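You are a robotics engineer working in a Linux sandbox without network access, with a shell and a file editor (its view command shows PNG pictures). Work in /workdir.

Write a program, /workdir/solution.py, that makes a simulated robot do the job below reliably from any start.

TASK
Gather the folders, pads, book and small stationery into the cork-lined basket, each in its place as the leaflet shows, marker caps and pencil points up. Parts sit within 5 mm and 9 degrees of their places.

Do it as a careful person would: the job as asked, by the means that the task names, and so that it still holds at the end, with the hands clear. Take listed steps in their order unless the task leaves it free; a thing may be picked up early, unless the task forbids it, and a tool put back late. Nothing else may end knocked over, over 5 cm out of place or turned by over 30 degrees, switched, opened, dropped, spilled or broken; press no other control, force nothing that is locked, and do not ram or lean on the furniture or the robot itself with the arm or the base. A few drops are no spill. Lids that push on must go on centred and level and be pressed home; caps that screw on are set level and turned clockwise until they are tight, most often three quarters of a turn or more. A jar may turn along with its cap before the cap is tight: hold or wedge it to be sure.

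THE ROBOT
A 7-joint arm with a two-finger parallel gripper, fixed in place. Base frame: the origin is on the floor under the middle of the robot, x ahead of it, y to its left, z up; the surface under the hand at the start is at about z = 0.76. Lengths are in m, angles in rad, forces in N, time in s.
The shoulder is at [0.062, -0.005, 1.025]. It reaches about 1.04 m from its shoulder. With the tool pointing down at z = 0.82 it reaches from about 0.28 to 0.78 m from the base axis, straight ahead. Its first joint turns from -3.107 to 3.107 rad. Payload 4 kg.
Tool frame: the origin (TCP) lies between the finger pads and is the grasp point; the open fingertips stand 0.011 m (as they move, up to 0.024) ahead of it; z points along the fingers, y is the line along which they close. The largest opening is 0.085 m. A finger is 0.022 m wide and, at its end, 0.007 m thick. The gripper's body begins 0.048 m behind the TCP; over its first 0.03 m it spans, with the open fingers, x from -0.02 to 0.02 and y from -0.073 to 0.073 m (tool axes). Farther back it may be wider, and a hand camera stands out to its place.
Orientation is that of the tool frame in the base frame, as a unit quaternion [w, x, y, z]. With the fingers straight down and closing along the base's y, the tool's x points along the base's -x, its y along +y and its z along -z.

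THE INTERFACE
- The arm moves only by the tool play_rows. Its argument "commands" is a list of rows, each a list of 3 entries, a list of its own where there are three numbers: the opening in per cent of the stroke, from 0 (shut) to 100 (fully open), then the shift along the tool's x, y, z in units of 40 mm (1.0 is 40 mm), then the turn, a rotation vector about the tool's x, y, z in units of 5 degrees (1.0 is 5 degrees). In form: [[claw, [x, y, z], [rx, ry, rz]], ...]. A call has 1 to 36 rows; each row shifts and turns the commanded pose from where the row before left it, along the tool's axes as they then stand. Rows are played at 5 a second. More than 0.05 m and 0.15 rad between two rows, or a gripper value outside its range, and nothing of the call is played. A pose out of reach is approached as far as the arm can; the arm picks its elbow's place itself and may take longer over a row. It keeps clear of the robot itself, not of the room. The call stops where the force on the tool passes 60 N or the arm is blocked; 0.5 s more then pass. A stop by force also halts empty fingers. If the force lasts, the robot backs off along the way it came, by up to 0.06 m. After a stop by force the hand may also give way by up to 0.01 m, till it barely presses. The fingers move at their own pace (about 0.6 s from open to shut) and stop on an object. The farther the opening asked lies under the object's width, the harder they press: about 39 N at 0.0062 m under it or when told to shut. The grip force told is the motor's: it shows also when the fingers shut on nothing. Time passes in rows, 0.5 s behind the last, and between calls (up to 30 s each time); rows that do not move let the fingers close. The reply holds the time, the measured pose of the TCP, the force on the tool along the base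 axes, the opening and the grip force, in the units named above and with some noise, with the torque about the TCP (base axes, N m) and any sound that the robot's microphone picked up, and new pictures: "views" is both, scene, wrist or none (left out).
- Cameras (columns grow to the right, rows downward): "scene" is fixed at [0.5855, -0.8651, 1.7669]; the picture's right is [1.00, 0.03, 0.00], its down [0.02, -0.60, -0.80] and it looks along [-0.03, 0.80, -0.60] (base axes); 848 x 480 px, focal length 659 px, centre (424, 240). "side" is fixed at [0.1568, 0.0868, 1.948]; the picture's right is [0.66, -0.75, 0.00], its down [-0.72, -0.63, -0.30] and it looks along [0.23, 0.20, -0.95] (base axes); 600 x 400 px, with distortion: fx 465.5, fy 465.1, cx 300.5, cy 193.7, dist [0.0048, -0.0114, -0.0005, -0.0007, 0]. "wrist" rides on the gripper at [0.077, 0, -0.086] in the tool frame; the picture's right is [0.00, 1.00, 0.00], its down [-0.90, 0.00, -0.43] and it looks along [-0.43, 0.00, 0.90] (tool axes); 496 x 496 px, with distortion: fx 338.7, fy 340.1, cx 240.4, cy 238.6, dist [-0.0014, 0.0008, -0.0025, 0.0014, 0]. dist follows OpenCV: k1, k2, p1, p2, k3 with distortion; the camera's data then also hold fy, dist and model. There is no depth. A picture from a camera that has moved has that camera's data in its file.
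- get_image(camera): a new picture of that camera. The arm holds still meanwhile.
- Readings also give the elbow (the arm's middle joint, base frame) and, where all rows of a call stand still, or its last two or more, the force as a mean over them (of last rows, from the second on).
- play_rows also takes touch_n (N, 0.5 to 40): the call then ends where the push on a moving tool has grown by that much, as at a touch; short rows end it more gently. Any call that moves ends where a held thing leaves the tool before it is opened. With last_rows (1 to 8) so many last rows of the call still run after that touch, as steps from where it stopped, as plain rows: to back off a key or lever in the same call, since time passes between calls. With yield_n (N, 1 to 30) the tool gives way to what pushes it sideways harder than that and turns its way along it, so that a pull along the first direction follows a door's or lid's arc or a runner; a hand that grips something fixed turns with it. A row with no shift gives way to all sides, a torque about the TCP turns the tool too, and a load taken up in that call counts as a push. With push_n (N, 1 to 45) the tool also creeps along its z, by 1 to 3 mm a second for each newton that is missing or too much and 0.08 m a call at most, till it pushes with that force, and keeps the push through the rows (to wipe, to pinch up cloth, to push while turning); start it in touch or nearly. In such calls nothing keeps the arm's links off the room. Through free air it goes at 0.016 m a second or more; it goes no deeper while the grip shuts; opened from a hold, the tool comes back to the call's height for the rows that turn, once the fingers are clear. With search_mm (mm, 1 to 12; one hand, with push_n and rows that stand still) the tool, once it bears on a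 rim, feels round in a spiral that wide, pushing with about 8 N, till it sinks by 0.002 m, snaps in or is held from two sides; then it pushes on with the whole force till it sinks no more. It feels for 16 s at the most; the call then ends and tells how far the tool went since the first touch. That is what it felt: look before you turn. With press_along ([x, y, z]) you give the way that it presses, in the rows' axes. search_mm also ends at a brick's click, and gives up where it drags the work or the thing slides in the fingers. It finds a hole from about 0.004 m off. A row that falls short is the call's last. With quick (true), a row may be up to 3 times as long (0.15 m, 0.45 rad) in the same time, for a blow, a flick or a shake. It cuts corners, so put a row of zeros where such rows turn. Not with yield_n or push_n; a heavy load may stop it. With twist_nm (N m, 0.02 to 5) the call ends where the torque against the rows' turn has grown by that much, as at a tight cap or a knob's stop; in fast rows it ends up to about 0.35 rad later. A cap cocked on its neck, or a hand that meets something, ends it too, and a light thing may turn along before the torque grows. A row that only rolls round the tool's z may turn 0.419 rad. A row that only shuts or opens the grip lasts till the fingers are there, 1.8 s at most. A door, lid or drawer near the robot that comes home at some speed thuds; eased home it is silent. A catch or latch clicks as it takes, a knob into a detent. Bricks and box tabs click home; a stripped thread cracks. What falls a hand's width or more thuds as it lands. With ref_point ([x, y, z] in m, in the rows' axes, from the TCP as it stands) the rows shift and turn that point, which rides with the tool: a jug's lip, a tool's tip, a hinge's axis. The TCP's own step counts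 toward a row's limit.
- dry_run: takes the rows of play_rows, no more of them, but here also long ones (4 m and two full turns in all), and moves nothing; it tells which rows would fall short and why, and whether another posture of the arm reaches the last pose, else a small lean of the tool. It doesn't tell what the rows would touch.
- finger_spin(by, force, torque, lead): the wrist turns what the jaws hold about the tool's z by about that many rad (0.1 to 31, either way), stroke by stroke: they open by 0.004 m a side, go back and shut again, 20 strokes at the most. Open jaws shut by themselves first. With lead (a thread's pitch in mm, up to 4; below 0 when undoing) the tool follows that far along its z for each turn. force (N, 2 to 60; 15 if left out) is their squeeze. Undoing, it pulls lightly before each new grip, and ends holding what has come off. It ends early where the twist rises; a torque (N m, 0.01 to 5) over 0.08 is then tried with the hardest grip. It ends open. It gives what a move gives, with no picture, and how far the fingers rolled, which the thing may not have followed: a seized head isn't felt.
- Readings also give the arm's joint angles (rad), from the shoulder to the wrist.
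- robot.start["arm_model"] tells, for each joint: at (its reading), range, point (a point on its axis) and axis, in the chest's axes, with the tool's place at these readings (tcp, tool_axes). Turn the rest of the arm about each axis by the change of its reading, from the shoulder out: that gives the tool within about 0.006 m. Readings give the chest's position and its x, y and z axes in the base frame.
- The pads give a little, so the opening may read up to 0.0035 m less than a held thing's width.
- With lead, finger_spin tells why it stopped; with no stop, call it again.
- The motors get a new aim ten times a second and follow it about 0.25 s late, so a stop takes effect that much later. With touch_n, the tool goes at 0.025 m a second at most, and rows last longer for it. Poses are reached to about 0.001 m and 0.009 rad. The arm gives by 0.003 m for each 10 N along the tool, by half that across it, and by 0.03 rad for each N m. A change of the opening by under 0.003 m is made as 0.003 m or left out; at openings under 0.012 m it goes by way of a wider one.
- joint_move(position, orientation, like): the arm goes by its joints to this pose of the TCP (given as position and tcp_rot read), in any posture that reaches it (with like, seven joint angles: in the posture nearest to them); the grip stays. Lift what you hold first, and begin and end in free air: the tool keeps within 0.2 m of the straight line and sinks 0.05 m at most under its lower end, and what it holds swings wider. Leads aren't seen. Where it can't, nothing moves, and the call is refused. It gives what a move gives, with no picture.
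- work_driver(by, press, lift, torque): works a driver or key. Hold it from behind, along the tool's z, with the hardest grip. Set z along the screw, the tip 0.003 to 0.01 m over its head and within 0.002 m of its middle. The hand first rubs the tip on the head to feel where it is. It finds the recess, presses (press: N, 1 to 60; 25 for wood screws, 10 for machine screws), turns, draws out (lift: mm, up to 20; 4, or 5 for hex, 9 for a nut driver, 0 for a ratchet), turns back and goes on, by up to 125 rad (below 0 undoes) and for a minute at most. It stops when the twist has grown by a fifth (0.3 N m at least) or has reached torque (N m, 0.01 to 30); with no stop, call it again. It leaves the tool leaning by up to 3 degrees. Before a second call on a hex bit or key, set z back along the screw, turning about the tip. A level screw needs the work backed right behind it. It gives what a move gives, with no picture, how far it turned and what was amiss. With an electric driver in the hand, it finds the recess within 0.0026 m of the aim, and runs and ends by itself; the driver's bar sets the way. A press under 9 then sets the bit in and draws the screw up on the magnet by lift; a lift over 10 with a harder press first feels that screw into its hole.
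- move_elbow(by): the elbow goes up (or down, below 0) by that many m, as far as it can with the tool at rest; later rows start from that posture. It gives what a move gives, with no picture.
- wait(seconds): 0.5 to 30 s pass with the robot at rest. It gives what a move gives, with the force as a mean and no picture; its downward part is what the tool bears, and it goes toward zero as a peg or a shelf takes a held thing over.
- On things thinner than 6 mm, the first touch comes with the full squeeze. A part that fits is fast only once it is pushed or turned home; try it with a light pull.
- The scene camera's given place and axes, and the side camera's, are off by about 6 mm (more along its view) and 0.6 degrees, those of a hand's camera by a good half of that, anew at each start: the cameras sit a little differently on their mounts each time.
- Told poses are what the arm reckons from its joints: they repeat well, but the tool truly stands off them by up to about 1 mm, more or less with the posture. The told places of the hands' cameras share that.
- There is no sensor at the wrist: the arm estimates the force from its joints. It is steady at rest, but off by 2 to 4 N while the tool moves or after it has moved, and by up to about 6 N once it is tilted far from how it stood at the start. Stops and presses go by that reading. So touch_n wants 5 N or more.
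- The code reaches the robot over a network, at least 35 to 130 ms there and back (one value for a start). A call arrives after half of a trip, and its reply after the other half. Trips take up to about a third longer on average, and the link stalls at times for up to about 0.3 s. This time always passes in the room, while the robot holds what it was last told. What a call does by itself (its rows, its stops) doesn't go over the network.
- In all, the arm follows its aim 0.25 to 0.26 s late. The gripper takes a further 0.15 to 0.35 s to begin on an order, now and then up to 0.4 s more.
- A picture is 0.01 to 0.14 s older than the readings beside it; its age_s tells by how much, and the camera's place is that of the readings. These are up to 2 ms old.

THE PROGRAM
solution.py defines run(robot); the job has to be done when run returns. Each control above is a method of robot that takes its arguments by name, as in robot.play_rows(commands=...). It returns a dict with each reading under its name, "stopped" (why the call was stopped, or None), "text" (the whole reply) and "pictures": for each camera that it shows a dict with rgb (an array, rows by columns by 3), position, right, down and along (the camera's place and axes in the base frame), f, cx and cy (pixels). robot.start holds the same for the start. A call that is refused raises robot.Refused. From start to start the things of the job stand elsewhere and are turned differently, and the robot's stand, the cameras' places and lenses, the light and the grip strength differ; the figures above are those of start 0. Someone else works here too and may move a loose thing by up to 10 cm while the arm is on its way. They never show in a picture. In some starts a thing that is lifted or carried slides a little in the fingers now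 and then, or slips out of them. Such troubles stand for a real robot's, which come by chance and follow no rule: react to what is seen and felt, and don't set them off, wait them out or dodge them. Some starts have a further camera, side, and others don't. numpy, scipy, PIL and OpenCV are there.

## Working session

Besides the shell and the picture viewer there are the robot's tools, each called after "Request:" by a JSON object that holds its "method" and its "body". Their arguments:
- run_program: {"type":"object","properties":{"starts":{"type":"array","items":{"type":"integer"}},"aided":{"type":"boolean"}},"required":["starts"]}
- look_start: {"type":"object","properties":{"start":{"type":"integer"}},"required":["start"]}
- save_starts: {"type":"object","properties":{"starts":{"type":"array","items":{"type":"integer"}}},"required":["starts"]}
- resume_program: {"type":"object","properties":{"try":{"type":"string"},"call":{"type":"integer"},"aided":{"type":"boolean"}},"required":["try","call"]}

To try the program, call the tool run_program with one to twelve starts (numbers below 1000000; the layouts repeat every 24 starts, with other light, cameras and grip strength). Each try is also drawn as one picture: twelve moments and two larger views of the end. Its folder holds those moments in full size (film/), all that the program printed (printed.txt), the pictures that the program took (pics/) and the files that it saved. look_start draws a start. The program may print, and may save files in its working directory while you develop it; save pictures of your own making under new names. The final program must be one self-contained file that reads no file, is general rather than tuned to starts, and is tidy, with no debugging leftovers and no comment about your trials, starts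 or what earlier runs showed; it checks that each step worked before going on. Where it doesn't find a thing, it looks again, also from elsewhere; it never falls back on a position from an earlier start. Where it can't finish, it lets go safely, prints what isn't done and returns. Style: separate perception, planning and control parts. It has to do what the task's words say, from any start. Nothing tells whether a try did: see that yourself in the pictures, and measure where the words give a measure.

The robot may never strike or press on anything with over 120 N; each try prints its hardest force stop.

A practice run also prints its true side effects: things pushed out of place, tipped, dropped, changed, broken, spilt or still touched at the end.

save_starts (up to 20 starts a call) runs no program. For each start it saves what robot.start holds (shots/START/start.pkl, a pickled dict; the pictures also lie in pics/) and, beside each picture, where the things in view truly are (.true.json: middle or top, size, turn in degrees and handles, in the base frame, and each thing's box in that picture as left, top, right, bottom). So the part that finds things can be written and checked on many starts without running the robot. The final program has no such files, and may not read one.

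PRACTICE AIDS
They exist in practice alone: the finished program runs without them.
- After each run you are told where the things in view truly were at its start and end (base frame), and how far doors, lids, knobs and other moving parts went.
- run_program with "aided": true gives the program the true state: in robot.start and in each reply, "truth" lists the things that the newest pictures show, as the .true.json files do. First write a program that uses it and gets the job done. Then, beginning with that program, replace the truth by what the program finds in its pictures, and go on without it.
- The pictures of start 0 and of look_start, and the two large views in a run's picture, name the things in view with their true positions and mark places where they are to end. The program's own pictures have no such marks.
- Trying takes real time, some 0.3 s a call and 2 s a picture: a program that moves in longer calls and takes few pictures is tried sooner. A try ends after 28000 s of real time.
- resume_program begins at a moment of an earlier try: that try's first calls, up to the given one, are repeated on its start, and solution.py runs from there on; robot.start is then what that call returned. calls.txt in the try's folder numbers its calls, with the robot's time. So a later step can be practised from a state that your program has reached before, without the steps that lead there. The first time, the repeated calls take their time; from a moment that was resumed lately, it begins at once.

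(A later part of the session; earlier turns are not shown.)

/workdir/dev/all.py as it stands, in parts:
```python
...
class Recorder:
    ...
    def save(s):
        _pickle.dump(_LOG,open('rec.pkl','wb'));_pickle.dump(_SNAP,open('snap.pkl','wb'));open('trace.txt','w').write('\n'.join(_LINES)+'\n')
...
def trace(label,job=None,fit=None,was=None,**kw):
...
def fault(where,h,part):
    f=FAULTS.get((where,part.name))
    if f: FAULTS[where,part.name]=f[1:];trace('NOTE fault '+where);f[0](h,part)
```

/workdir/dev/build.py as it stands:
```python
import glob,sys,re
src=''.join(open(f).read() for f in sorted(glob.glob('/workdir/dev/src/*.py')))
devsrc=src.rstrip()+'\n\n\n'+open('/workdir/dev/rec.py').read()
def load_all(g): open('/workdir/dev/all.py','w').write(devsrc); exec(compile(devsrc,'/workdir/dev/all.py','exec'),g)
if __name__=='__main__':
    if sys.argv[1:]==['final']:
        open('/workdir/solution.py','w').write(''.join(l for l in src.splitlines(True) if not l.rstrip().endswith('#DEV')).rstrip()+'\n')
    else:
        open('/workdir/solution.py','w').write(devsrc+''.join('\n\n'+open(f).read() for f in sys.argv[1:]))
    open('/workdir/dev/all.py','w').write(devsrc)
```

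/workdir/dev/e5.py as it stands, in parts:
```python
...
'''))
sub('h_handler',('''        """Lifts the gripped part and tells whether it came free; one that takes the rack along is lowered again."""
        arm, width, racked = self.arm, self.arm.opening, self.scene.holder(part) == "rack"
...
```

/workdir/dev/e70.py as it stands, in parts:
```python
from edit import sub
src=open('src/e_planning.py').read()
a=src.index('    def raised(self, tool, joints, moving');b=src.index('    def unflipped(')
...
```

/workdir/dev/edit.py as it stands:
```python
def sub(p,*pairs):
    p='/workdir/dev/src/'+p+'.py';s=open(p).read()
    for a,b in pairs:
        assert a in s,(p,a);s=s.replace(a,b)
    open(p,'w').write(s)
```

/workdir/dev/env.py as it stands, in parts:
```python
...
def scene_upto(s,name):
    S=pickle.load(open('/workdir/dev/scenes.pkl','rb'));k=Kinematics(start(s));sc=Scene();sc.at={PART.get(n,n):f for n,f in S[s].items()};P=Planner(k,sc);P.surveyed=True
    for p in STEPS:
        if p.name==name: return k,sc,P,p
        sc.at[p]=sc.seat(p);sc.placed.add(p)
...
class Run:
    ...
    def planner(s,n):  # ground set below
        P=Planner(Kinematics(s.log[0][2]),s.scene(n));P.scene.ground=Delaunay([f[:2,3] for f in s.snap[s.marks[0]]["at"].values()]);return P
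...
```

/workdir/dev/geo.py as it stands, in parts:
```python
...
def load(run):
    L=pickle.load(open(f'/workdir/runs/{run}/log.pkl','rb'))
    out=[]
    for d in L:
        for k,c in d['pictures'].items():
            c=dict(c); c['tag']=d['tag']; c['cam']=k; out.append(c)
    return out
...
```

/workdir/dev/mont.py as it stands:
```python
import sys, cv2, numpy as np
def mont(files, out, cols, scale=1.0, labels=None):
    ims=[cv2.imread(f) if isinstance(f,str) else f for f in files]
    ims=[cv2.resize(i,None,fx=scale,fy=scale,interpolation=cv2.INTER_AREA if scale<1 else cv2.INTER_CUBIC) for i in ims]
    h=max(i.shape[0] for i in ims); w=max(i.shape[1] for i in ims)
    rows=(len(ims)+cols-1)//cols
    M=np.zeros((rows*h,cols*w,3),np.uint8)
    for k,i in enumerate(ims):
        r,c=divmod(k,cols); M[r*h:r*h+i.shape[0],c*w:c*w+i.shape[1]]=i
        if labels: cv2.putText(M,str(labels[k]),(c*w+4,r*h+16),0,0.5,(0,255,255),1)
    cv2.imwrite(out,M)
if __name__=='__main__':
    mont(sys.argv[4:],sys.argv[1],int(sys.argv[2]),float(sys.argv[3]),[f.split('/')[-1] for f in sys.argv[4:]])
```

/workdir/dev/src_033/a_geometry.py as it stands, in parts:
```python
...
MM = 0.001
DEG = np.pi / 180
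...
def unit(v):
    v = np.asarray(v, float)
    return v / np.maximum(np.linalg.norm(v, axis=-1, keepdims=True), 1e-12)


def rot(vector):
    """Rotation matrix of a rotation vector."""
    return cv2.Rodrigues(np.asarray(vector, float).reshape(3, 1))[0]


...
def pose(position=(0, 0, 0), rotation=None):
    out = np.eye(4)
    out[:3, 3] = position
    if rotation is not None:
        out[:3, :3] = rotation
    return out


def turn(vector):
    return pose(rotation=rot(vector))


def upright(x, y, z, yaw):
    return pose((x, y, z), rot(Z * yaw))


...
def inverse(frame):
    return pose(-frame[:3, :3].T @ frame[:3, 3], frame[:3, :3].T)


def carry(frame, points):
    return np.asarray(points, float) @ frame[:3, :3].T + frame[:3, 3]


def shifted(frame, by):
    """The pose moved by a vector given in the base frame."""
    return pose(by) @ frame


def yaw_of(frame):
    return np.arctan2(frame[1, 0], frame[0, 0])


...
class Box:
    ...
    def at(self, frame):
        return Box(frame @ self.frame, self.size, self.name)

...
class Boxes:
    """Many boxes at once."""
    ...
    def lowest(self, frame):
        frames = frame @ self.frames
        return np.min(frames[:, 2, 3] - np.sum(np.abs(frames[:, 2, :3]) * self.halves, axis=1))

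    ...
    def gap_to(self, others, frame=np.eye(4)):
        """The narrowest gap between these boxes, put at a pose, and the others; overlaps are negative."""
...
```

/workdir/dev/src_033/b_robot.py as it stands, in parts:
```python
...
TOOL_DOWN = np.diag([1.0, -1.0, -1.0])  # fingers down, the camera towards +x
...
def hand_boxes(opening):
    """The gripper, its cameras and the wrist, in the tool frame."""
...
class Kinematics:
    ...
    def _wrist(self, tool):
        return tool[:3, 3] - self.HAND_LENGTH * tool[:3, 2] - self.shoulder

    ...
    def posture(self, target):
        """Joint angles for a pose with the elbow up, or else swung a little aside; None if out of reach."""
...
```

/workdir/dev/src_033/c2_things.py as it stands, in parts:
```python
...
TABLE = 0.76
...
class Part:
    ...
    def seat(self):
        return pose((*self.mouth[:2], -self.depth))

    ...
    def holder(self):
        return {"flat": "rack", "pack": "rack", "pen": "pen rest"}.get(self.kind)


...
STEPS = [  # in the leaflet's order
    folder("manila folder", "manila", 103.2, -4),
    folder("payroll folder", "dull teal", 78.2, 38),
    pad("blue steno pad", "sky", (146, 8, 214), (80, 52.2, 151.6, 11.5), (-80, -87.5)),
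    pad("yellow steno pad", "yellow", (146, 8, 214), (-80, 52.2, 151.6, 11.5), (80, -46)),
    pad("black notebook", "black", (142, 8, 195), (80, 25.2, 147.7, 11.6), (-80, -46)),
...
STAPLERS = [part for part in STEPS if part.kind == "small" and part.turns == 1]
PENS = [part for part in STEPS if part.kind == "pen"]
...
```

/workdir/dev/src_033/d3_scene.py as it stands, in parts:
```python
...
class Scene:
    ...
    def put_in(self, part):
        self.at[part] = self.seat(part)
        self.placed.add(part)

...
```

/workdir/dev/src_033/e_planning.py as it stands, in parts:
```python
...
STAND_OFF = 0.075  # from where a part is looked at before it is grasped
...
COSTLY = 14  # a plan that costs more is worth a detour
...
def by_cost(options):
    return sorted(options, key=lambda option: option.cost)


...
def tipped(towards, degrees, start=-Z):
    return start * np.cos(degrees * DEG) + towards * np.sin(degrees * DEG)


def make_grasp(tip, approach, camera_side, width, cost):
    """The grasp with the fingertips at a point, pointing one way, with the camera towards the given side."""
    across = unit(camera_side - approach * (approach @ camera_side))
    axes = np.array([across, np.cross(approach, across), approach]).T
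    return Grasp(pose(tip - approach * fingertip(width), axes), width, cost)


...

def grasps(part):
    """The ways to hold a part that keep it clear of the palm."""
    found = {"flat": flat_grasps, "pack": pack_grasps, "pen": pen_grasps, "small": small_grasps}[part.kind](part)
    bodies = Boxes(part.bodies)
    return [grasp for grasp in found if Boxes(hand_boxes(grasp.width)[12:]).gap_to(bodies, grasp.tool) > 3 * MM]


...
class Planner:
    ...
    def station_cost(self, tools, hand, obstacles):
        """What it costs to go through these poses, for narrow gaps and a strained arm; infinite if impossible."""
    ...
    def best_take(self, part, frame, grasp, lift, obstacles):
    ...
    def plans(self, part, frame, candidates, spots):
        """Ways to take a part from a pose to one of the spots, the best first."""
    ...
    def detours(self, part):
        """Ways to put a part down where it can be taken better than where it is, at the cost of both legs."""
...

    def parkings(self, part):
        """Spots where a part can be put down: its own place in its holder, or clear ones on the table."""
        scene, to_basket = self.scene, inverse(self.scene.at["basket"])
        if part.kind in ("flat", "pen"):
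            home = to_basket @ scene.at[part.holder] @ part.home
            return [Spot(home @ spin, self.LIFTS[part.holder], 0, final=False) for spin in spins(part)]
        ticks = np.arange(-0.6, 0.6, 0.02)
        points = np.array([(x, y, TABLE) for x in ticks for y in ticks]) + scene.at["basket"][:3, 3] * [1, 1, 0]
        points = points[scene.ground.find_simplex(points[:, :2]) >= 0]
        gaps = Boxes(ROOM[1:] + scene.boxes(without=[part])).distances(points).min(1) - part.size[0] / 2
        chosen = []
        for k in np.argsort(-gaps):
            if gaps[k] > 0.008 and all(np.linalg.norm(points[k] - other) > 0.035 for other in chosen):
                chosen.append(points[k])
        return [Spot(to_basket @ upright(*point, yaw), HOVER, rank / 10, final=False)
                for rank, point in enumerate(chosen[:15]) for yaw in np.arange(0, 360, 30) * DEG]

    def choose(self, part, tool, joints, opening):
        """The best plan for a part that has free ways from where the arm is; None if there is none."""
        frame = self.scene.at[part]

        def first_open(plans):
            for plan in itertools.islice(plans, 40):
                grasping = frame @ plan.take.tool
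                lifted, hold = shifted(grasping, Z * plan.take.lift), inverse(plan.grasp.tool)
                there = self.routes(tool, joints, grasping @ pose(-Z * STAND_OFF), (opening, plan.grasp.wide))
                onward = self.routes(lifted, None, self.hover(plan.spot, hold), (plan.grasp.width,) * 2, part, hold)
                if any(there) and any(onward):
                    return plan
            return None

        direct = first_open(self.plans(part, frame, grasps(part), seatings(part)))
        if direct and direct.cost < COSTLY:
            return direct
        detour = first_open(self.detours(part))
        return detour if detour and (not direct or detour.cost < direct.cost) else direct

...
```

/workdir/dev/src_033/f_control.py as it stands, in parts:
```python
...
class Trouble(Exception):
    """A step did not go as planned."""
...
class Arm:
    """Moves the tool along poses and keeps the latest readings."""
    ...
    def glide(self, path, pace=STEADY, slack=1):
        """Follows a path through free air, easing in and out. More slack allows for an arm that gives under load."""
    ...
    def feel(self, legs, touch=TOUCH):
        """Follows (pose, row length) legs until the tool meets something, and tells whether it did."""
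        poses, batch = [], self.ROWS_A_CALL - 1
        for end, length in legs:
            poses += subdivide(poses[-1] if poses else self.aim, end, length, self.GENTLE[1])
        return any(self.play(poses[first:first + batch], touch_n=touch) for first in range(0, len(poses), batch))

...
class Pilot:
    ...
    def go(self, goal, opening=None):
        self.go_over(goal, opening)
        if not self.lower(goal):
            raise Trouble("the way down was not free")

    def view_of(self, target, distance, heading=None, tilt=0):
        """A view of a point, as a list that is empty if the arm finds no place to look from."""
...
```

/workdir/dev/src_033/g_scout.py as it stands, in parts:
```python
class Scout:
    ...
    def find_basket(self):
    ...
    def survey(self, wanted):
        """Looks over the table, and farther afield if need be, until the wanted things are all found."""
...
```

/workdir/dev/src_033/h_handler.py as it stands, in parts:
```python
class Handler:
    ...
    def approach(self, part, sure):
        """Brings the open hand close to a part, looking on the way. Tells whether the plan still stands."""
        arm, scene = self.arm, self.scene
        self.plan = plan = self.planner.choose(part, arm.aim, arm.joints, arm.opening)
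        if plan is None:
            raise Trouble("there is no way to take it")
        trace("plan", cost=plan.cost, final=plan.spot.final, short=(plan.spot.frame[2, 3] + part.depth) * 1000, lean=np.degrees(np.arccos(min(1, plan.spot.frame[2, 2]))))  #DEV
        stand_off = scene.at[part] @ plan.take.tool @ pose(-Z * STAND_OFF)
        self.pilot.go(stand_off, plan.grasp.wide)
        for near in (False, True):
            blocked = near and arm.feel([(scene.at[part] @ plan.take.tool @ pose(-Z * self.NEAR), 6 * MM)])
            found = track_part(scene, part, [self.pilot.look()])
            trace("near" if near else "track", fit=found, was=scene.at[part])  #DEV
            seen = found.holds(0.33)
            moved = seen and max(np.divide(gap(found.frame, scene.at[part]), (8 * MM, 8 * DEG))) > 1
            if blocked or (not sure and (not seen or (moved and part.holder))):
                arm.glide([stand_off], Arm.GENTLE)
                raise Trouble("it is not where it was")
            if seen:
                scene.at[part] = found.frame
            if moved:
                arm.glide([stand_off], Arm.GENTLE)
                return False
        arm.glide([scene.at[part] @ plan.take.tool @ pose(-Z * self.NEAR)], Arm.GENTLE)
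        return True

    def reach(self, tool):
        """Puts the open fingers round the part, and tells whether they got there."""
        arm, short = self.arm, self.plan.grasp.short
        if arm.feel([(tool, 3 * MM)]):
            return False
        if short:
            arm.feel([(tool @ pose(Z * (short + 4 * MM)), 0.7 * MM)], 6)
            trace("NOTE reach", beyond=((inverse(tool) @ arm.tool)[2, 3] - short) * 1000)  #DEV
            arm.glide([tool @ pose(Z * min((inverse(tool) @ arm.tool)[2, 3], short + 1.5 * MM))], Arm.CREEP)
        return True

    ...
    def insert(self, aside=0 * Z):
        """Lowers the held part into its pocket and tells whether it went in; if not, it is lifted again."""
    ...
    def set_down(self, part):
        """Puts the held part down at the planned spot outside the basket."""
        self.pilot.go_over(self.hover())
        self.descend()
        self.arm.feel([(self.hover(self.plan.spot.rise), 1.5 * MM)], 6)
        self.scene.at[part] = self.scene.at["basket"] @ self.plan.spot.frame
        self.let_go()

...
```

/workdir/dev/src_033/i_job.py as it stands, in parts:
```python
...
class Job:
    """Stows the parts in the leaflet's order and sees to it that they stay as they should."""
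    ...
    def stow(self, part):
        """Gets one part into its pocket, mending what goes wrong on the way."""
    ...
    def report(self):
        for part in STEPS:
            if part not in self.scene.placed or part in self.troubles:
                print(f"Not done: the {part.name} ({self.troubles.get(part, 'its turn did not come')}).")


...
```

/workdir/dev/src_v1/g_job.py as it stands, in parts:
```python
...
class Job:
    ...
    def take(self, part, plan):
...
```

```bash
cd /workdir/dev && python3 - <<'E'
from edit import sub
sub('e_planning',('''def grasps(part):
''','''def side_grasps(part, frame):
    """For a stapler on its side: by base and back, where the back is highest, from above at a slant."""
    down = -Y * np.sign(frame[2, 1])
    for end, tilt in itertools.product((-1, 1), (45, 35)):
        tip = X * (part.size[0] / 4 + end * 0.008) + Z * part.size[2] / 2
        yield make_grasp(tip, tipped(end * X, tilt, down), -down, part.size[2], (45 - tilt) / 10 + 3 * (end > 0))


def grasps(part):
'''),
('''    def parkings(self, part):
''','''    def upendings(self, part):
        """Ways to lift a stapler off its side and let it go, tipped just so far that it settles on its base."""
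        frame, basket, body = self.scene.at[part], self.scene.at["basket"], Boxes(part.bodies)
        if part not in STAPLERS or abs(frame[2, 1]) < 0.8:
            return
        for grasp in by_cost(side_grasps(part, frame)):
            spots = []
            for parking, dip, drop in itertools.product(self.parkings(part), (28, 35), (0, 8 * MM)):
                there = basket @ parking.frame @ turn(np.cross(Z, grasp.tool[:3, 2]) * dip * DEG)
                there = shifted(there, Z * (TABLE + drop - body.lowest(there)))
                spots.append(replace(parking, frame=inverse(basket) @ there, cost=parking.cost + dip / 7 + drop * 200))
            yield from self.plans(part, frame, [grasp], spots)

    def shove(self, part):
        """For a pen that lies hard against something: the tool's poses that push it lengthwise into the open."""
        scene, frame, obstacles = self.scene, self.scene.at[part], self.obstacles(without=[part])
        hand, body, holds = Boxes(hand_boxes(0)), Boxes(part.bodies), by_cost(grasps(part))
        least = min(body.gap_to(obstacles, shifted(frame, Z * 5 * MM)), 3 * MM) - 4 * MM
        for length, end in itertools.product(np.arange(0.03, 0.2, 0.02), (1, -1)):
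            way = unit(frame[:3, 2] * [end, end, 0])
            track = [shifted(frame, way * step) for step in np.linspace(0, length, 6)]
            on_table = scene.ground.find_simplex(carry(track[-1], part.middle)[:2]) >= 0
            if not on_table or any(body.gap_to(obstacles, shifted(step, Z * 5 * MM)) < least for step in track):
                continue
            if not any(self.best_take(part, track[-1], grasp, self.LIFTS[None], obstacles) for grasp in holds):
                continue
            behind = carry(frame, part.middle) - way * (part.size[2] / 2 + 0.025)
            for aside, lean, side in itertools.product((0, 0.3, -0.3, 0.6, -0.6), (0, 15, -15, 30, -30), (1, -1)):
                across = np.cross(way, Z)
                tool = make_grasp(behind + across * aside * part.size[1], tipped(across, lean), side * way, 0, 0).tool
                tool = shifted(tool, Z * (TABLE + 3 * MM - hand.lowest(tool)))
                pushes = [shifted(tool, way * step) for step in np.linspace(0, length + 0.025, 8)]
                tools = [tool @ pose(-Z * STAND_OFF), *pushes, pushes[-1] @ pose(-Z * STAND_OFF)]
                if self.station_cost(tools, hand, obstacles) < COSTLY:
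                    return tools[0], tool, pushes[-1], tools[-1]
        return None

    def parkings(self, part):
'''),
('''        detour = first_open(self.detours(part))
''','''        detour = first_open(self.detours(part)) or first_open(self.upendings(part))
'''))
sub('h_handler',('''        if plan is None:
            raise Trouble("there is no way to take it")
''','''        if plan is None:
            if part in PENS and scene.holder(part) is None:
                self.shove(part)
            raise Trouble("there is no way to take it")
'''),
('''    def reach(self, tool):
''','''    def shove(self, part):
        """Pushes a lying pen by its end to where the fingers can get round it, if there is such a place."""
        arm, way = self.arm, self.planner.shove(part)
        trace("NOTE shove", found=way is not None)  #DEV
        if way:
            above, behind, beyond, away = way
            self.pilot.go(above, 0)
            if not arm.feel([(behind, 3 * MM)]):
                arm.feel([(beyond, 4 * MM)])
                self.scene.at[part] = shifted(self.scene.at[part], (arm.aim - behind)[:3, 3] * [0.8, 0.8, 0])
            arm.glide([shifted(arm.aim, (away - beyond)[:3, 3])], Arm.GENTLE)

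    def reach(self, tool):
'''),
('''        self.scene.at[part] = self.scene.at["basket"] @ self.plan.spot.frame
''','''        frame = self.scene.at["basket"] @ self.plan.spot.frame
        self.scene.at[part] = upright(*frame[:2, 3], TABLE, yaw_of(frame)) if part in STAPLERS else frame
'''))
E
cat > resume4.py <<'E'
def run(robot):
    robot = Recorder(robot)
    job = Job(robot)
    scene = job.scene
    try:
        job.pilot.load = None
        job.scout.find_basket()
        b = scene.at["basket"]
        part = next(p for p in STEPS if p.name == ("red stapler" if b[1, 3] > 0.2 else "blue marker"))
        for p in STEPS:
            if p is not part: scene.put_in(p)
        job.scout.survey(["leaflet"])
        rack, rest = ((0.205, 0.545, 53), (0.70, 0.098, -46)) if b[1, 3] > 0.2 else ((0.51, 0.29, -2), (0.515, -0.358, -89))
        scene.at["rack"] = upright(rack[0], rack[1], TABLE, rack[2] * DEG)
        scene.at["pen rest"] = upright(rest[0], rest[1], TABLE, rest[2] * DEG) @ REST_FIX
        pts = [(0.396, 0.098), (0.249, 0.249), (0.79, -0.027), (0.6, -0.1)] if b[1, 3] > 0.2 else [(0.306, -0.163), (0.319, 0.089), (0.373, -0.273), (0.33, -0.4)]
        scene.ground = Delaunay([f[:2, 3] for f in scene.at.values()] + pts)
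        scene.at[part] = upright(0.399, 0.115, TABLE, 0) if b[1, 3] > 0.2 else pose((0.45, -0.214, TABLE + 0.008), rot(Y * 90 * DEG))
        job.troubles[part] = "x"
        job.stow(part)
        trace("==== end", job=job)
        job.pilot.view_of(scene.at["basket"][:3, 3], 0.5)
    except Trouble as trouble:
        print(f"Stopped: {trouble}.")
    finally:
        robot.save()
    job.report()
REST_FIX = np.eye(4)
E
grep -n "def on_rest" -A6 src/c2_things.py; grep -n "^FIXTURES" -A6 src/c2_things.py; grep -n "stapler(" src/c2_things.py; grep -n "def holder" -A10 src/d3_scene.py; grep -n "def in_rack" -A5 src/c2_things.py;  tail -2 ../runs/033_start146/calls.txt ../runs/033_start148/calls.txt
```

```text
54:def on_rest(place, length, height):
55-    """Pens lie side by side along the rest's y, pointing along its x."""
56-    return pose(np.array([-length / 2, place, height]) * MM, rot(Y * 90 * DEG))
57-
58-
59-def folder(name, colour, v, y):
60-    shape = Shape(block(colour, 305, 6, (0, 225)))
164:FIXTURES = {
165-    "basket": [solid("cork", (-178, 178), (-133, 133), (-56, 0))]
166-    + [solid("rim", (-181, 181), (side * 123, side * 136), (-56, 4)) for side in (-1, 1)]
167-    + [solid("rim", (side * 168, side * 181), (-136, 136), (-56, 4)) for side in (-1, 1)],
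168-    "rack": [solid("rack", (-168, 168), (-157, 67), (0, 35))],
169-    "pen rest": [solid("pen rest", (-46, 46), (-102, 102), (0, 6))]
170-    + [solid("rail", (side * 36, side * 45), (-102, 102), (0, 24)) for side in (-1, 1)],
89:def stapler(colour, length, u, width):
136:    stapler("yellow", 66, -7.8, 71.2),
137:    stapler("red", 92, -107.7, 97.3),
47:    def holder(self, part):
48-        """The rack or the pen rest, if the part is in its place there."""
49-        if part in self.at and part.holder in self.at:
50-            home = self.at[part.holder] @ part.home
51-            offset = carry(self.at[part], part.middle) - carry(home, part.middle)
52-            if np.linalg.norm(offset) < 0.03 and abs(offset[2]) < 5 * MM:
53-                return part.holder
54-        return None
55-
56-    def fallen(self, part):
57-        return part.kind == "flat" and self.holder(part) is None
50:def in_rack(x, y, lean=0.0):
51-    return pose(np.array([x, y, 5]) * MM, rot(X * -lean * DEG))
52-
53-
54-def on_rest(place, length, height):
55-    """Pens lie side by side along the rest's y, pointing along its x."""
tail: option used in invalid context -- 2
```

```bash
cd /workdir/dev && sed -i 's/REST_FIX = np.eye(4)/REST_FIX = turn(Z * 90 * DEG)/; s/(0.205, 0.545, 53)/(0.161, 0.583, 53)/; s/(0.51, 0.29, -2)/(0.51, 0.341, -2)/' resume4.py && cat > t86.py <<'E'
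from env import *
S=pickle.load(open('/workdir/dev/scenes.pkl','rb'));print(list(S)[:30])
for s,name,frames in ((2,'red stapler',[pose((.399,.115,TABLE+.011),rot(Z*y*DEG)@rot(X*r*DEG))@pose(-Z*.015) for y,r in ((164,90),(164,-90),(-16,90),(60,90))]),
                      (4,'blue marker',[pose((.514,y,TABLE+.0085),rot(Z*a*DEG)@rot(Y*90*DEG))@pose(-Z*.068) for y,a in ((-.214,0),(-.214,180),(-.219,0))])):
    k,sc,P,p=scene_upto(s,name);sc.ground=Delaunay([f[:2,3] for f in S[s].values()]);print('basket',sc.at['basket'][:3,3],p.size)
    for f in frames:
        sc.at[p]=f;t=time.time();tool=pose((.45,.05,1.15),TOOL_DOWN)
        if s==2:
            pl=P.choose(p,tool,k.posture(tool),.085);print(pl and (pl.cost,pl.grasp.cost,pl.take.cost,pl.spot.cost,(sc.at['basket']@pl.spot.frame)[:3,2:].T),time.time()-t)
        else:
            pl=P.choose(p,tool,k.posture(tool),.085);print('plan',pl and pl.cost,time.time()-t)
            w=P.shove(p);print(w and [x[:3,3] for x in w]+[w[0][:3,2]],time.time()-t)
E
timeout 200 python3 t86.py; for s in 146 148; do tail -n 2 ../runs/033_start$s/calls.txt; done
```

```text
[0, 1, 3, 5, 8, 10, 2, 4, 6, 7, 9]
basket [0.4447 0.333  0.8175] [0.092 0.022 0.029]
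(np.float64(12.175754155110834), 1.0, np.float64(7.028773781329643), np.float64(4.146980373781189), array([[0.2693, 0.3846, 0.8829],
       [0.6047, 0.033 , 0.7766]])) 4.34358286857605
(np.float64(12.014060832059037), 1.0, np.float64(6.992645343354245), np.float64(4.021415488704792), array([[ 0.1984,  0.4255,  0.8829],
       [ 0.7047, -0.067 ,  0.7766]])) 4.313690423965454
None 4.052630662918091
(np.float64(16.71743655983596), 3.0, np.float64(7.882934868600011), np.float64(5.834501691235948), array([[-0.1215,  0.4535,  0.8829],
       [ 0.4247,  0.073 ,  0.7869]])) 4.822342872619629
basket [ 0.4996 -0.031   0.8172] [0.016 0.016 0.136]
plan None 13.949630498886108
[array([ 0.421 , -0.2732,  0.8527]), array([ 0.421 , -0.2357,  0.7877]), array([ 0.536 , -0.2357,  0.7877]), array([ 0.536 , -0.2732,  0.8527]), array([ 0.   ,  0.5  , -0.866])] 15.593873739242554
plan None 14.49670124053955
[array([ 0.421 , -0.2732,  0.8527]), array([ 0.421 , -0.2357,  0.7877]), array([ 0.536 , -0.2357,  0.7877]), array([ 0.536 , -0.2732,  0.8527]), array([ 0.   ,  0.5  , -0.866])] 16.387243270874023
plan None 16.114535570144653
[array([ 0.421 , -0.2734,  0.8527]), array([ 0.421 , -0.2359,  0.7877]), array([ 0.536 , -0.2359,  0.7877]), array([ 0.536 , -0.2734,  0.8527]), array([ 0.   ,  0.5  , -0.866])] 18.071128606796265
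849 1920.5 s joint_move
850 1920.5 s get_image
735 1969.4 s joint_move
736 1969.5 s get_image
```

```bash
cd /workdir/dev && python3 - <<'E'
from edit import sub
sub('e_planning',('''(45, 35)):
        tip = X * (part.size[0] / 4 + end * 0.008) + Z * part.size[2] / 2
''','''(45, 35, 20)):
        tip = X * (part.size[0] / 4 + end * 0.008) + Z * part.size[2] / 2 + down * (45 - tilt - 20) * 0.12 * MM
'''),
('''            for aside, lean, side in itertools.product((0, 0.3, -0.3, 0.6, -0.6), (0, 15, -15, 30, -30), (1, -1)):
                across = np.cross(way, Z)
''','''            asides, leans, across = (0, 0.2, -0.2, 0.4, -0.4, 0.6, -0.6), (0, 15, -15, 30, -30, 42, -42), np.cross(way, Z)
            for aside, lean, side in itertools.product(asides, leans, (1, -1)):
'''))
sub('e_planning',('down * (45 - tilt - 20) * 0.12 * MM','down * (25 - tilt) * 0.12 * MM'))
E
timeout 200 python3 t86.py; cd .. && python3 dev/build.py dev/resume4.py && python3 -c "import solution"
```

```text
[0, 1, 3, 5, 8, 10, 2, 4, 6, 7, 9]
basket [0.4447 0.333  0.8175] [0.092 0.022 0.029]
(np.float64(16.442392909882336), 0.0, np.float64(12.401866484995512), np.float64(4.040526424886824), array([[ 0.1215,  0.4535,  0.8829],
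       [ 0.7047, -0.067 ,  0.7789]])) 5.255802631378174
(np.float64(16.28916724214464), 0.0, np.float64(12.275816622103623), np.float64(4.013350620041017), array([[ 0.1215,  0.4535,  0.8829],
       [ 0.7047, -0.067 ,  0.7789]])) 5.023146152496338
None 4.86939001083374
(np.float64(13.521756627356114), 3.0, np.float64(4.84921959351299), np.float64(5.672537033843124), array([[ 0.4056, -0.4056,  0.8192],
       [ 0.7047, -0.067 ,  0.7831]])) 5.682837009429932
basket [ 0.4996 -0.031   0.8172] [0.016 0.016 0.136]
plan None 15.258784055709839
[array([ 0.421 , -0.27  ,  0.8527]), array([ 0.421 , -0.2325,  0.7877]), array([ 0.536 , -0.2325,  0.7877]), array([ 0.536 , -0.27  ,  0.8527]), array([ 0.   ,  0.5  , -0.866])] 17.21174120903015
plan None 15.148341178894043
[array([ 0.421 , -0.27  ,  0.8527]), array([ 0.421 , -0.2325,  0.7877]), array([ 0.536 , -0.2325,  0.7877]), array([ 0.536 , -0.27  ,  0.8527]), array([ 0.   ,  0.5  , -0.866])] 17.044973611831665
plan None 17.08022451400757
[array([ 0.421 , -0.2718,  0.8527]), array([ 0.421 , -0.2343,  0.7877]), array([ 0.536 , -0.2343,  0.7877]), array([ 0.536 , -0.2718,  0.8527]), array([ 0.   ,  0.5  , -0.866])] 19.2134690284729
```

Request:
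{"method": "resume_program", "body": {"try": "033_start146", "call": 850}}

```text
start 146: the program ran to its end; ended at 1958 s after 20 calls; force stops 0; side effects: none; picture: runs/034_start146/film.png
truly, at the start (base frame, m): manila folder middle [0.164, 0.581, 0.878], turned 53.0 degrees; payroll folder middle [0.13, 0.607, 0.878], turned 53.0 degrees; steno pad middle [0.249, 0.617, 0.872], turned 53.0 degrees; steno pad middle [0.185, 0.464, 0.872], turned 53.0 degrees; spiral notebook middle [0.282, 0.591, 0.862], turned 53.0 degrees; spiral notebook middle [0.152, 0.49, 0.862], turned 53.0 degrees; paperback book middle [0.303, 0.55, 0.852], turned 53.0 degrees; battery pack middle [0.212, 0.431, 0.82], turned 53.0 degrees; pencil middle [0.672, 0.127, 0.779], turned -46.0 degrees; pencil middle [0.728, 0.07, 0.779], turned -46.0 degrees; flip chart marker middle [0.7, 0.098, 0.783], turned -46.0 degrees; flip chart marker middle [0.756, 0.041, 0.783], turned -46.0 degrees; flip chart marker middle [0.644, 0.155, 0.783], turned -46.0 degrees; stapler middle [0.396, 0.098, 0.774], turned 158.0 degrees; stapler middle [0.249, 0.249, 0.774], turned -106.0 degrees; wall charger middle [0.79, -0.027, 0.79], turned -13.0 degrees
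truly, at the end (base frame, m): manila folder middle [0.519, 0.405, 0.88], turned -45.0 degrees; payroll folder middle [0.501, 0.388, 0.88], turned -45.0 degrees; steno pad middle [0.425, 0.427, 0.875], turned -45.0 degrees; steno pad middle [0.539, 0.312, 0.875], turned -45.0 degrees; spiral notebook middle [0.407, 0.407, 0.865], turned -45.0 degrees; spiral notebook middle [0.521, 0.292, 0.865], turned -45.0 degrees; paperback book middle [0.373, 0.395, 0.86], turned -45.0 degrees; battery pack middle [0.449, 0.319, 0.843], turned -45.0 degrees; pencil middle [0.509, 0.256, 0.86], turned 12.0 degrees; pencil middle [0.538, 0.229, 0.86], turned -14.0 degrees; flip chart marker middle [0.461, 0.252, 0.846], turned -119.0 degrees; flip chart marker middle [0.488, 0.226, 0.846], turned -1.0 degrees; flip chart marker middle [0.513, 0.199, 0.846], turned 34.0 degrees; stapler middle [0.399, 0.115, 0.771], turned 164.0 degrees; stapler middle [0.402, 0.303, 0.821], turned -45.0 degrees; wall charger middle [0.283, 0.36, 0.83], turned -45.0 degrees
Stopped: the basket was not found.
Not done: the manila folder (its turn did not come).
Not done: the payroll folder (its turn did not come).
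Not done: the blue steno pad (its turn did not come).
Not done: the yellow steno pad (its turn did not come).
Not done: the black notebook (its turn did not come).
Not done: the red notebook (its turn did not come).
Not done: the battery pack (its turn did not come).
Not done: the book (its turn did not come).
Not done: the left pencil (its turn did not come).
Not done: the right pencil (its turn did not come).
Not done: the red marker (its turn did not come).
Not done: the green marker (its turn did not come).
Not done: the blue marker (its turn did not come).
Not done: the yellow stapler (its turn did not come).
Not done: the red stapler (its turn did not come).
Not done: the teal charger (its turn did not come).
Not done: the grey charger (its turn did not come).
Not done: the glue stick (its turn did not come).
Not done: the pink cube (its turn did not come).
Not done: the staple box (its turn did not come).
```

```bash
cd /workdir; cat $(ls -dt runs/*/ | head -1)trace.txt | cut -c1-170 | tail -40
```

```text
(no output)
```

```bash
cd /workdir && cp dev/final_033.py solution.py && cmp solution.py runs/033_start144/solution.py && echo identical && python3 -c "import solution; print('imports')" && grep -c "trace(\|fault(\|Recorder\|#DEV\|open(\"" solution.py; cat dev/endviews.py | head -30; timeout 100 python3 dev/endviews.py 033; for s in 144 145 146 147 148 149 150 151 152 153; do echo $s $(grep -vc "play_rows$\|joint_move$\|get_image$" runs/033_start$s/calls.txt) $(cat runs/033_start$s/printed.txt); done
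```

```text
identical
imports
0
import sys,glob,cv2,numpy as np
# endviews.py RUN : montage of the last wrist pictures
ims=[]
for d in sorted(glob.glob(f'/workdir/runs/{sys.argv[1]}_*'),key=lambda d:int(d.split('start')[1])):
    ps=sorted(glob.glob(d+'/pics/*_wrist.png'),key=lambda p:int(p.split('/')[-1].split('_')[0]))
    im=cv2.imread(ps[-1-int(sys.argv[2]) if len(sys.argv)>2 else -1])[90:360,50:440]
    im=np.ascontiguousarray(im);cv2.putText(im,d.split('start')[1],(4,20),0,.7,(255,255,255),2);ims.append(im)
while len(ims)%3: ims.append(ims[0]*0)
cv2.imwrite('/workdir/dev/endviews.png',np.vstack([np.hstack(ims[i:i+3]) for i in range(0,len(ims),3)]))
144 0
145 0
146 0 Not done: the red stapler (there is no way to take it).
147 0
148 0 Not done: the blue marker (there is no way to take it).
149 0
150 0
151 0
152 0
153 0
```

```bash
cd /workdir/dev && cat > t87.py <<'E'
import sys; sys.path.insert(0,'/workdir')
import numpy as np, solution as S
T={144:(-45,[(.519,.406),(.501,.386),(.425,.427),(.539,.312),(.408,.404),(.519,.296),(.372,.397),(.45,.319),(.51,.258),(.538,.23),(.462,.252),(.487,.227),(.514,.2),(.332,.371),(.402,.303),(.283,.361)]),
145:(-90,[(.604,-.029),(.578,-.031),(.554,.047),(.551,-.113),(.526,.048),(.526,-.108),(.493,.067),(.492,-.043),(.492,-.127),(.491,-.167),(.454,-.096),(.454,-.133),(.452,-.171),(.447,.08),(.449,-.02),(.405,.104)]),
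147:(-45,[(.555,.37),(.537,.353),(.463,.391),(.576,.277),(.443,.372),(.554,.259),(.406,.36),(.485,.285),(.544,.223),(.574,.195),(.496,.217),(.523,.192),(.548,.165),(.366,.338),(.438,.268),(.317,.325)]),
149:(-90,[(.602,-.13),(.578,-.131),(.553,-.05),(.553,-.211),(.525,-.048),(.524,-.21),(.493,-.031),(.493,-.142),(.492,-.228),(.492,-.268),(.454,-.198),(.455,-.235),(.454,-.272),(.447,-.021),(.449,-.122),(.405,.005)]),
150:(-45,[(.555,.369),(.537,.352),(.463,.39),(.574,.277),(.442,.371),(.555,.258),(.408,.362),(.484,.284),(.544,.222),(.573,.195),(.497,.216),(.523,.192),(.549,.166),(.366,.338),(.437,.268),(.319,.324)]),
151:(-90,[(.604,.018),(.579,.021),(.551,.097),(.551,-.062),(.526,.101),(.525,-.058),(.493,.115),(.494,.009),(.494,-.074),(.492,-.117),(.454,-.047),(.454,-.085),(.454,-.121),(.447,.13),(.449,.029),(.406,.154)]),
152:(-45,[(.555,.44),(.535,.423),(.462,.462),(.575,.348),(.443,.44),(.556,.327),(.407,.432),(.484,.355),(.546,.293),(.573,.265),(.495,.287),(.523,.261),(.549,.235),(.366,.408),(.437,.339),(.318,.397)]),
153:(-45,[(.519,.474),(.503,.458),(.426,.497),(.54,.384),(.406,.476),(.519,.365),(.373,.467),(.45,.391),(.506,.331),(.537,.3),(.462,.324),(.487,.297),(.513,.271),(.332,.442),(.403,.374),(.284,.43)])}
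P={p.name:p for p in S.STEPS}
names=["manila folder","payroll folder","yellow steno pad","blue steno pad","red notebook","black notebook","book","battery pack","left pencil","right pencil","red marker","green marker","blue marker","red stapler","yellow stapler","grey charger"]
M=np.array([S.carry(P[n].seat,Z*0)[:2] if False else P[n].seat[:2,3] for n in names])
for s,(a,pts) in T.items():
    q=np.array(pts)@S.rot(S.Z*a*S.DEG)[:2,:2]-M;q-=np.median(q,0);d=np.linalg.norm(q,axis=1)*1000;k=np.argsort(-d)[:3]
    print(s,[(names[i],round(d[i],1)) for i in k])
E
python3 t87.py
```

```text
144 [('red notebook', np.float64(3.2)), ('red stapler', np.float64(2.9)), ('yellow stapler', np.float64(2.6))]
145 [('yellow steno pad', np.float64(4.5)), ('blue steno pad', np.float64(4.2)), ('red notebook', np.float64(3.2))]
147 [('red stapler', np.float64(2.7)), ('book', np.float64(2.4)), ('blue steno pad', np.float64(2.2))]
149 [('red stapler', np.float64(2.5)), ('red notebook', np.float64(1.9)), ('blue steno pad', np.float64(1.5))]
150 [('red stapler', np.float64(2.9)), ('yellow stapler', np.float64(2.8)), ('blue marker', np.float64(2.0))]
151 [('yellow steno pad', np.float64(4.2)), ('book', np.float64(3.9)), ('left pencil', np.float64(3.6))]
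152 [('yellow stapler', np.float64(3.0)), ('red stapler', np.float64(3.0)), ('red notebook', np.float64(2.4))]
153 [('left pencil', np.float64(4.1)), ('payroll folder', np.float64(2.4)), ('manila folder', np.float64(2.4))]
```

View /workdir/dev/endviews.png

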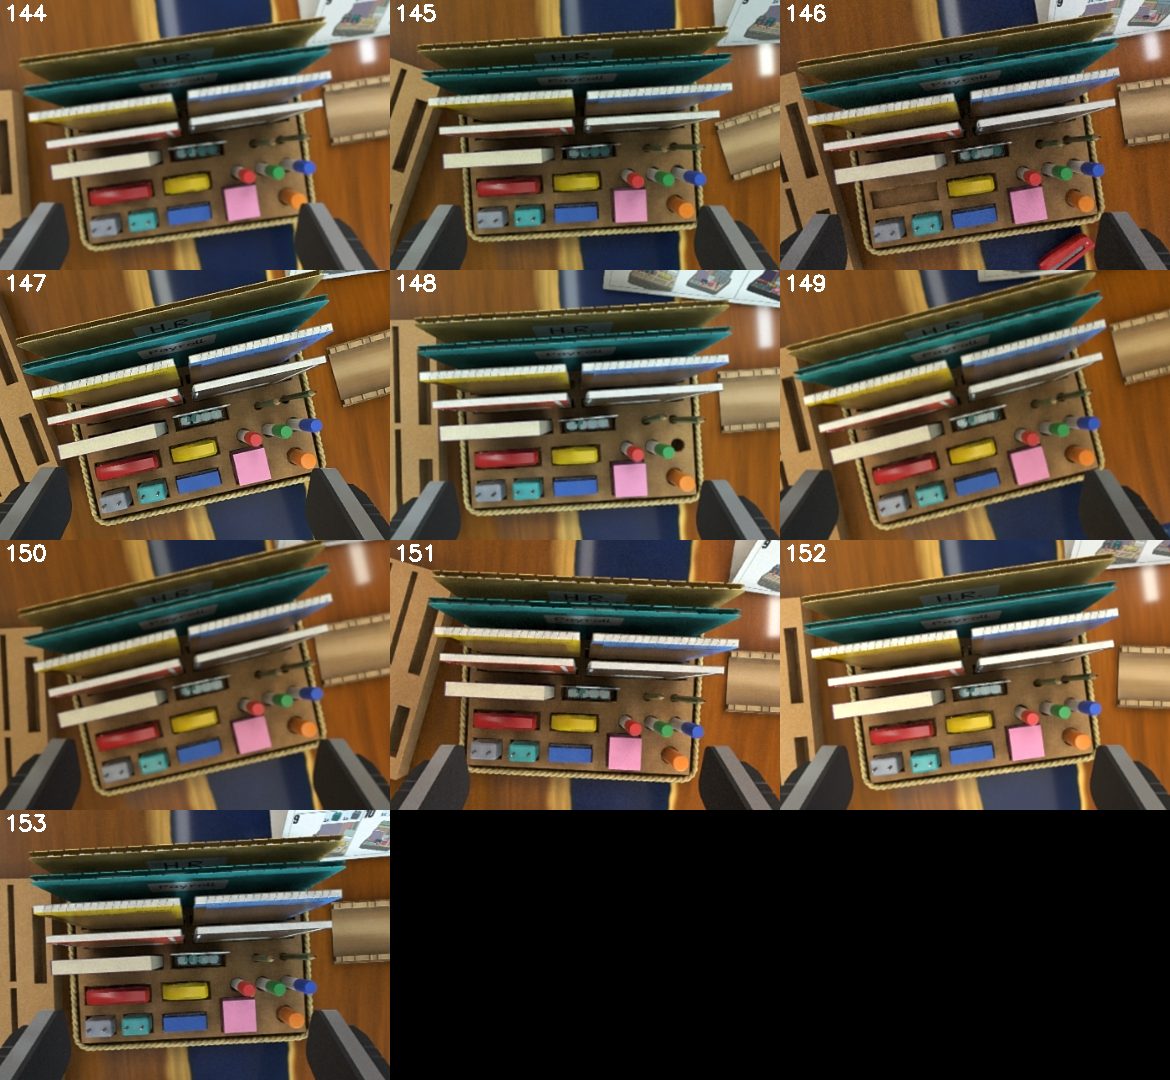

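```bash
cd /workdir && python3 - <<'E'
import json,glob,numpy as np,cv2
def seq(s,near,r):
    out=[]
    for f in sorted(glob.glob(f'runs/033_start{s}/pics/*_wrist.json'),key=lambda f:int(f.split('/')[-1].split('_')[0])):
        d=json.load(open(f));p,a=np.array(d['position']),np.array(d['along']);v=np.array(near)-p
        out.append((int(f.split('/')[-1].split('_')[0]),p,a,np.linalg.norm(v)<r and v@a/np.linalg.norm(v)>.8))
    return out
ims=[]
for s,near,r,lo,hi in ((146,(.397,.1,.775),.27,300,2000),(148,(.515,-.438,.783),.27,300,2000)):
    q=seq(s,near,r);k=[i for i,x in enumerate(q) if x[3] and lo<x[0]<hi];print(s,[q[i][0] for i in k])
    first=k[-1] if s==148 else k[0]
    rng=q[first-1:first+7] if s==148 else q[first:first+8]
    print([(x[0],x[1].round(2).tolist()) for x in rng])
    for x in rng:
        im=cv2.resize(cv2.imread(f'runs/033_start{s}/pics/{x[0]:03d}_wrist.png'),(320,320));cv2.putText(im,f'{s}:{x[0]}',(4,20),0,.6,(255,255,255),2);ims.append(im)
cv2.imwrite('/tmp/p.png',np.vstack([np.hstack(ims[i:i+4]) for i in range(0,16,4)]))
E
```

```text
146 [559, 562, 564, 599, 653, 655, 660, 666]
[(559, [0.33, -0.06, 0.94]), (562, [0.32, 0.13, 0.96]), (564, [0.32, 0.13, 0.92]), (574, [0.45, 0.16, 1.13]), (576, [0.33, 0.04, 1.13]), (579, [0.46, 0.18, 1.13]), (581, [0.34, 0.06, 1.13]), (583, [0.46, 0.18, 1.13])]
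148 [305, 307, 329, 331, 354, 356, 378, 380]
[(378, [0.64, -0.44, 0.94]), (380, [0.63, -0.44, 0.91]), (388, [0.36, -0.19, 1.12]), (391, [0.41, -0.21, 1.01]), (396, [0.38, -0.26, 0.97]), (402, [0.67, -0.28, 0.92]), (404, [0.65, -0.28, 0.89]), (416, [0.57, -0.22, 1.13])]
```

View /tmp/p.png

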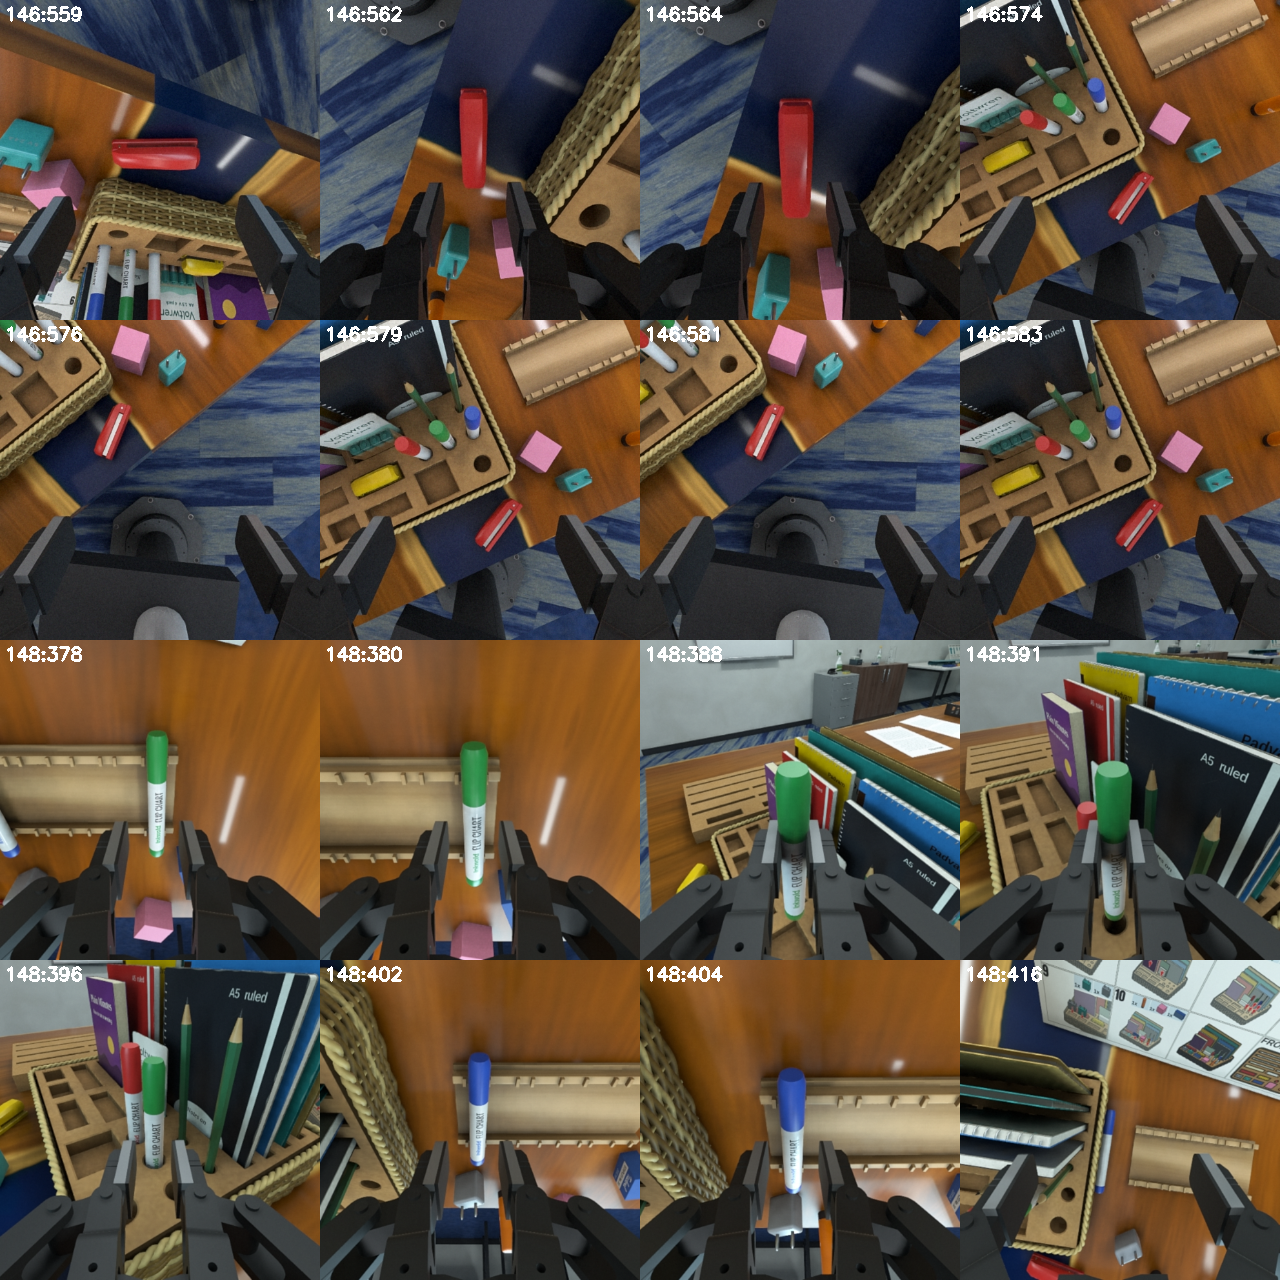

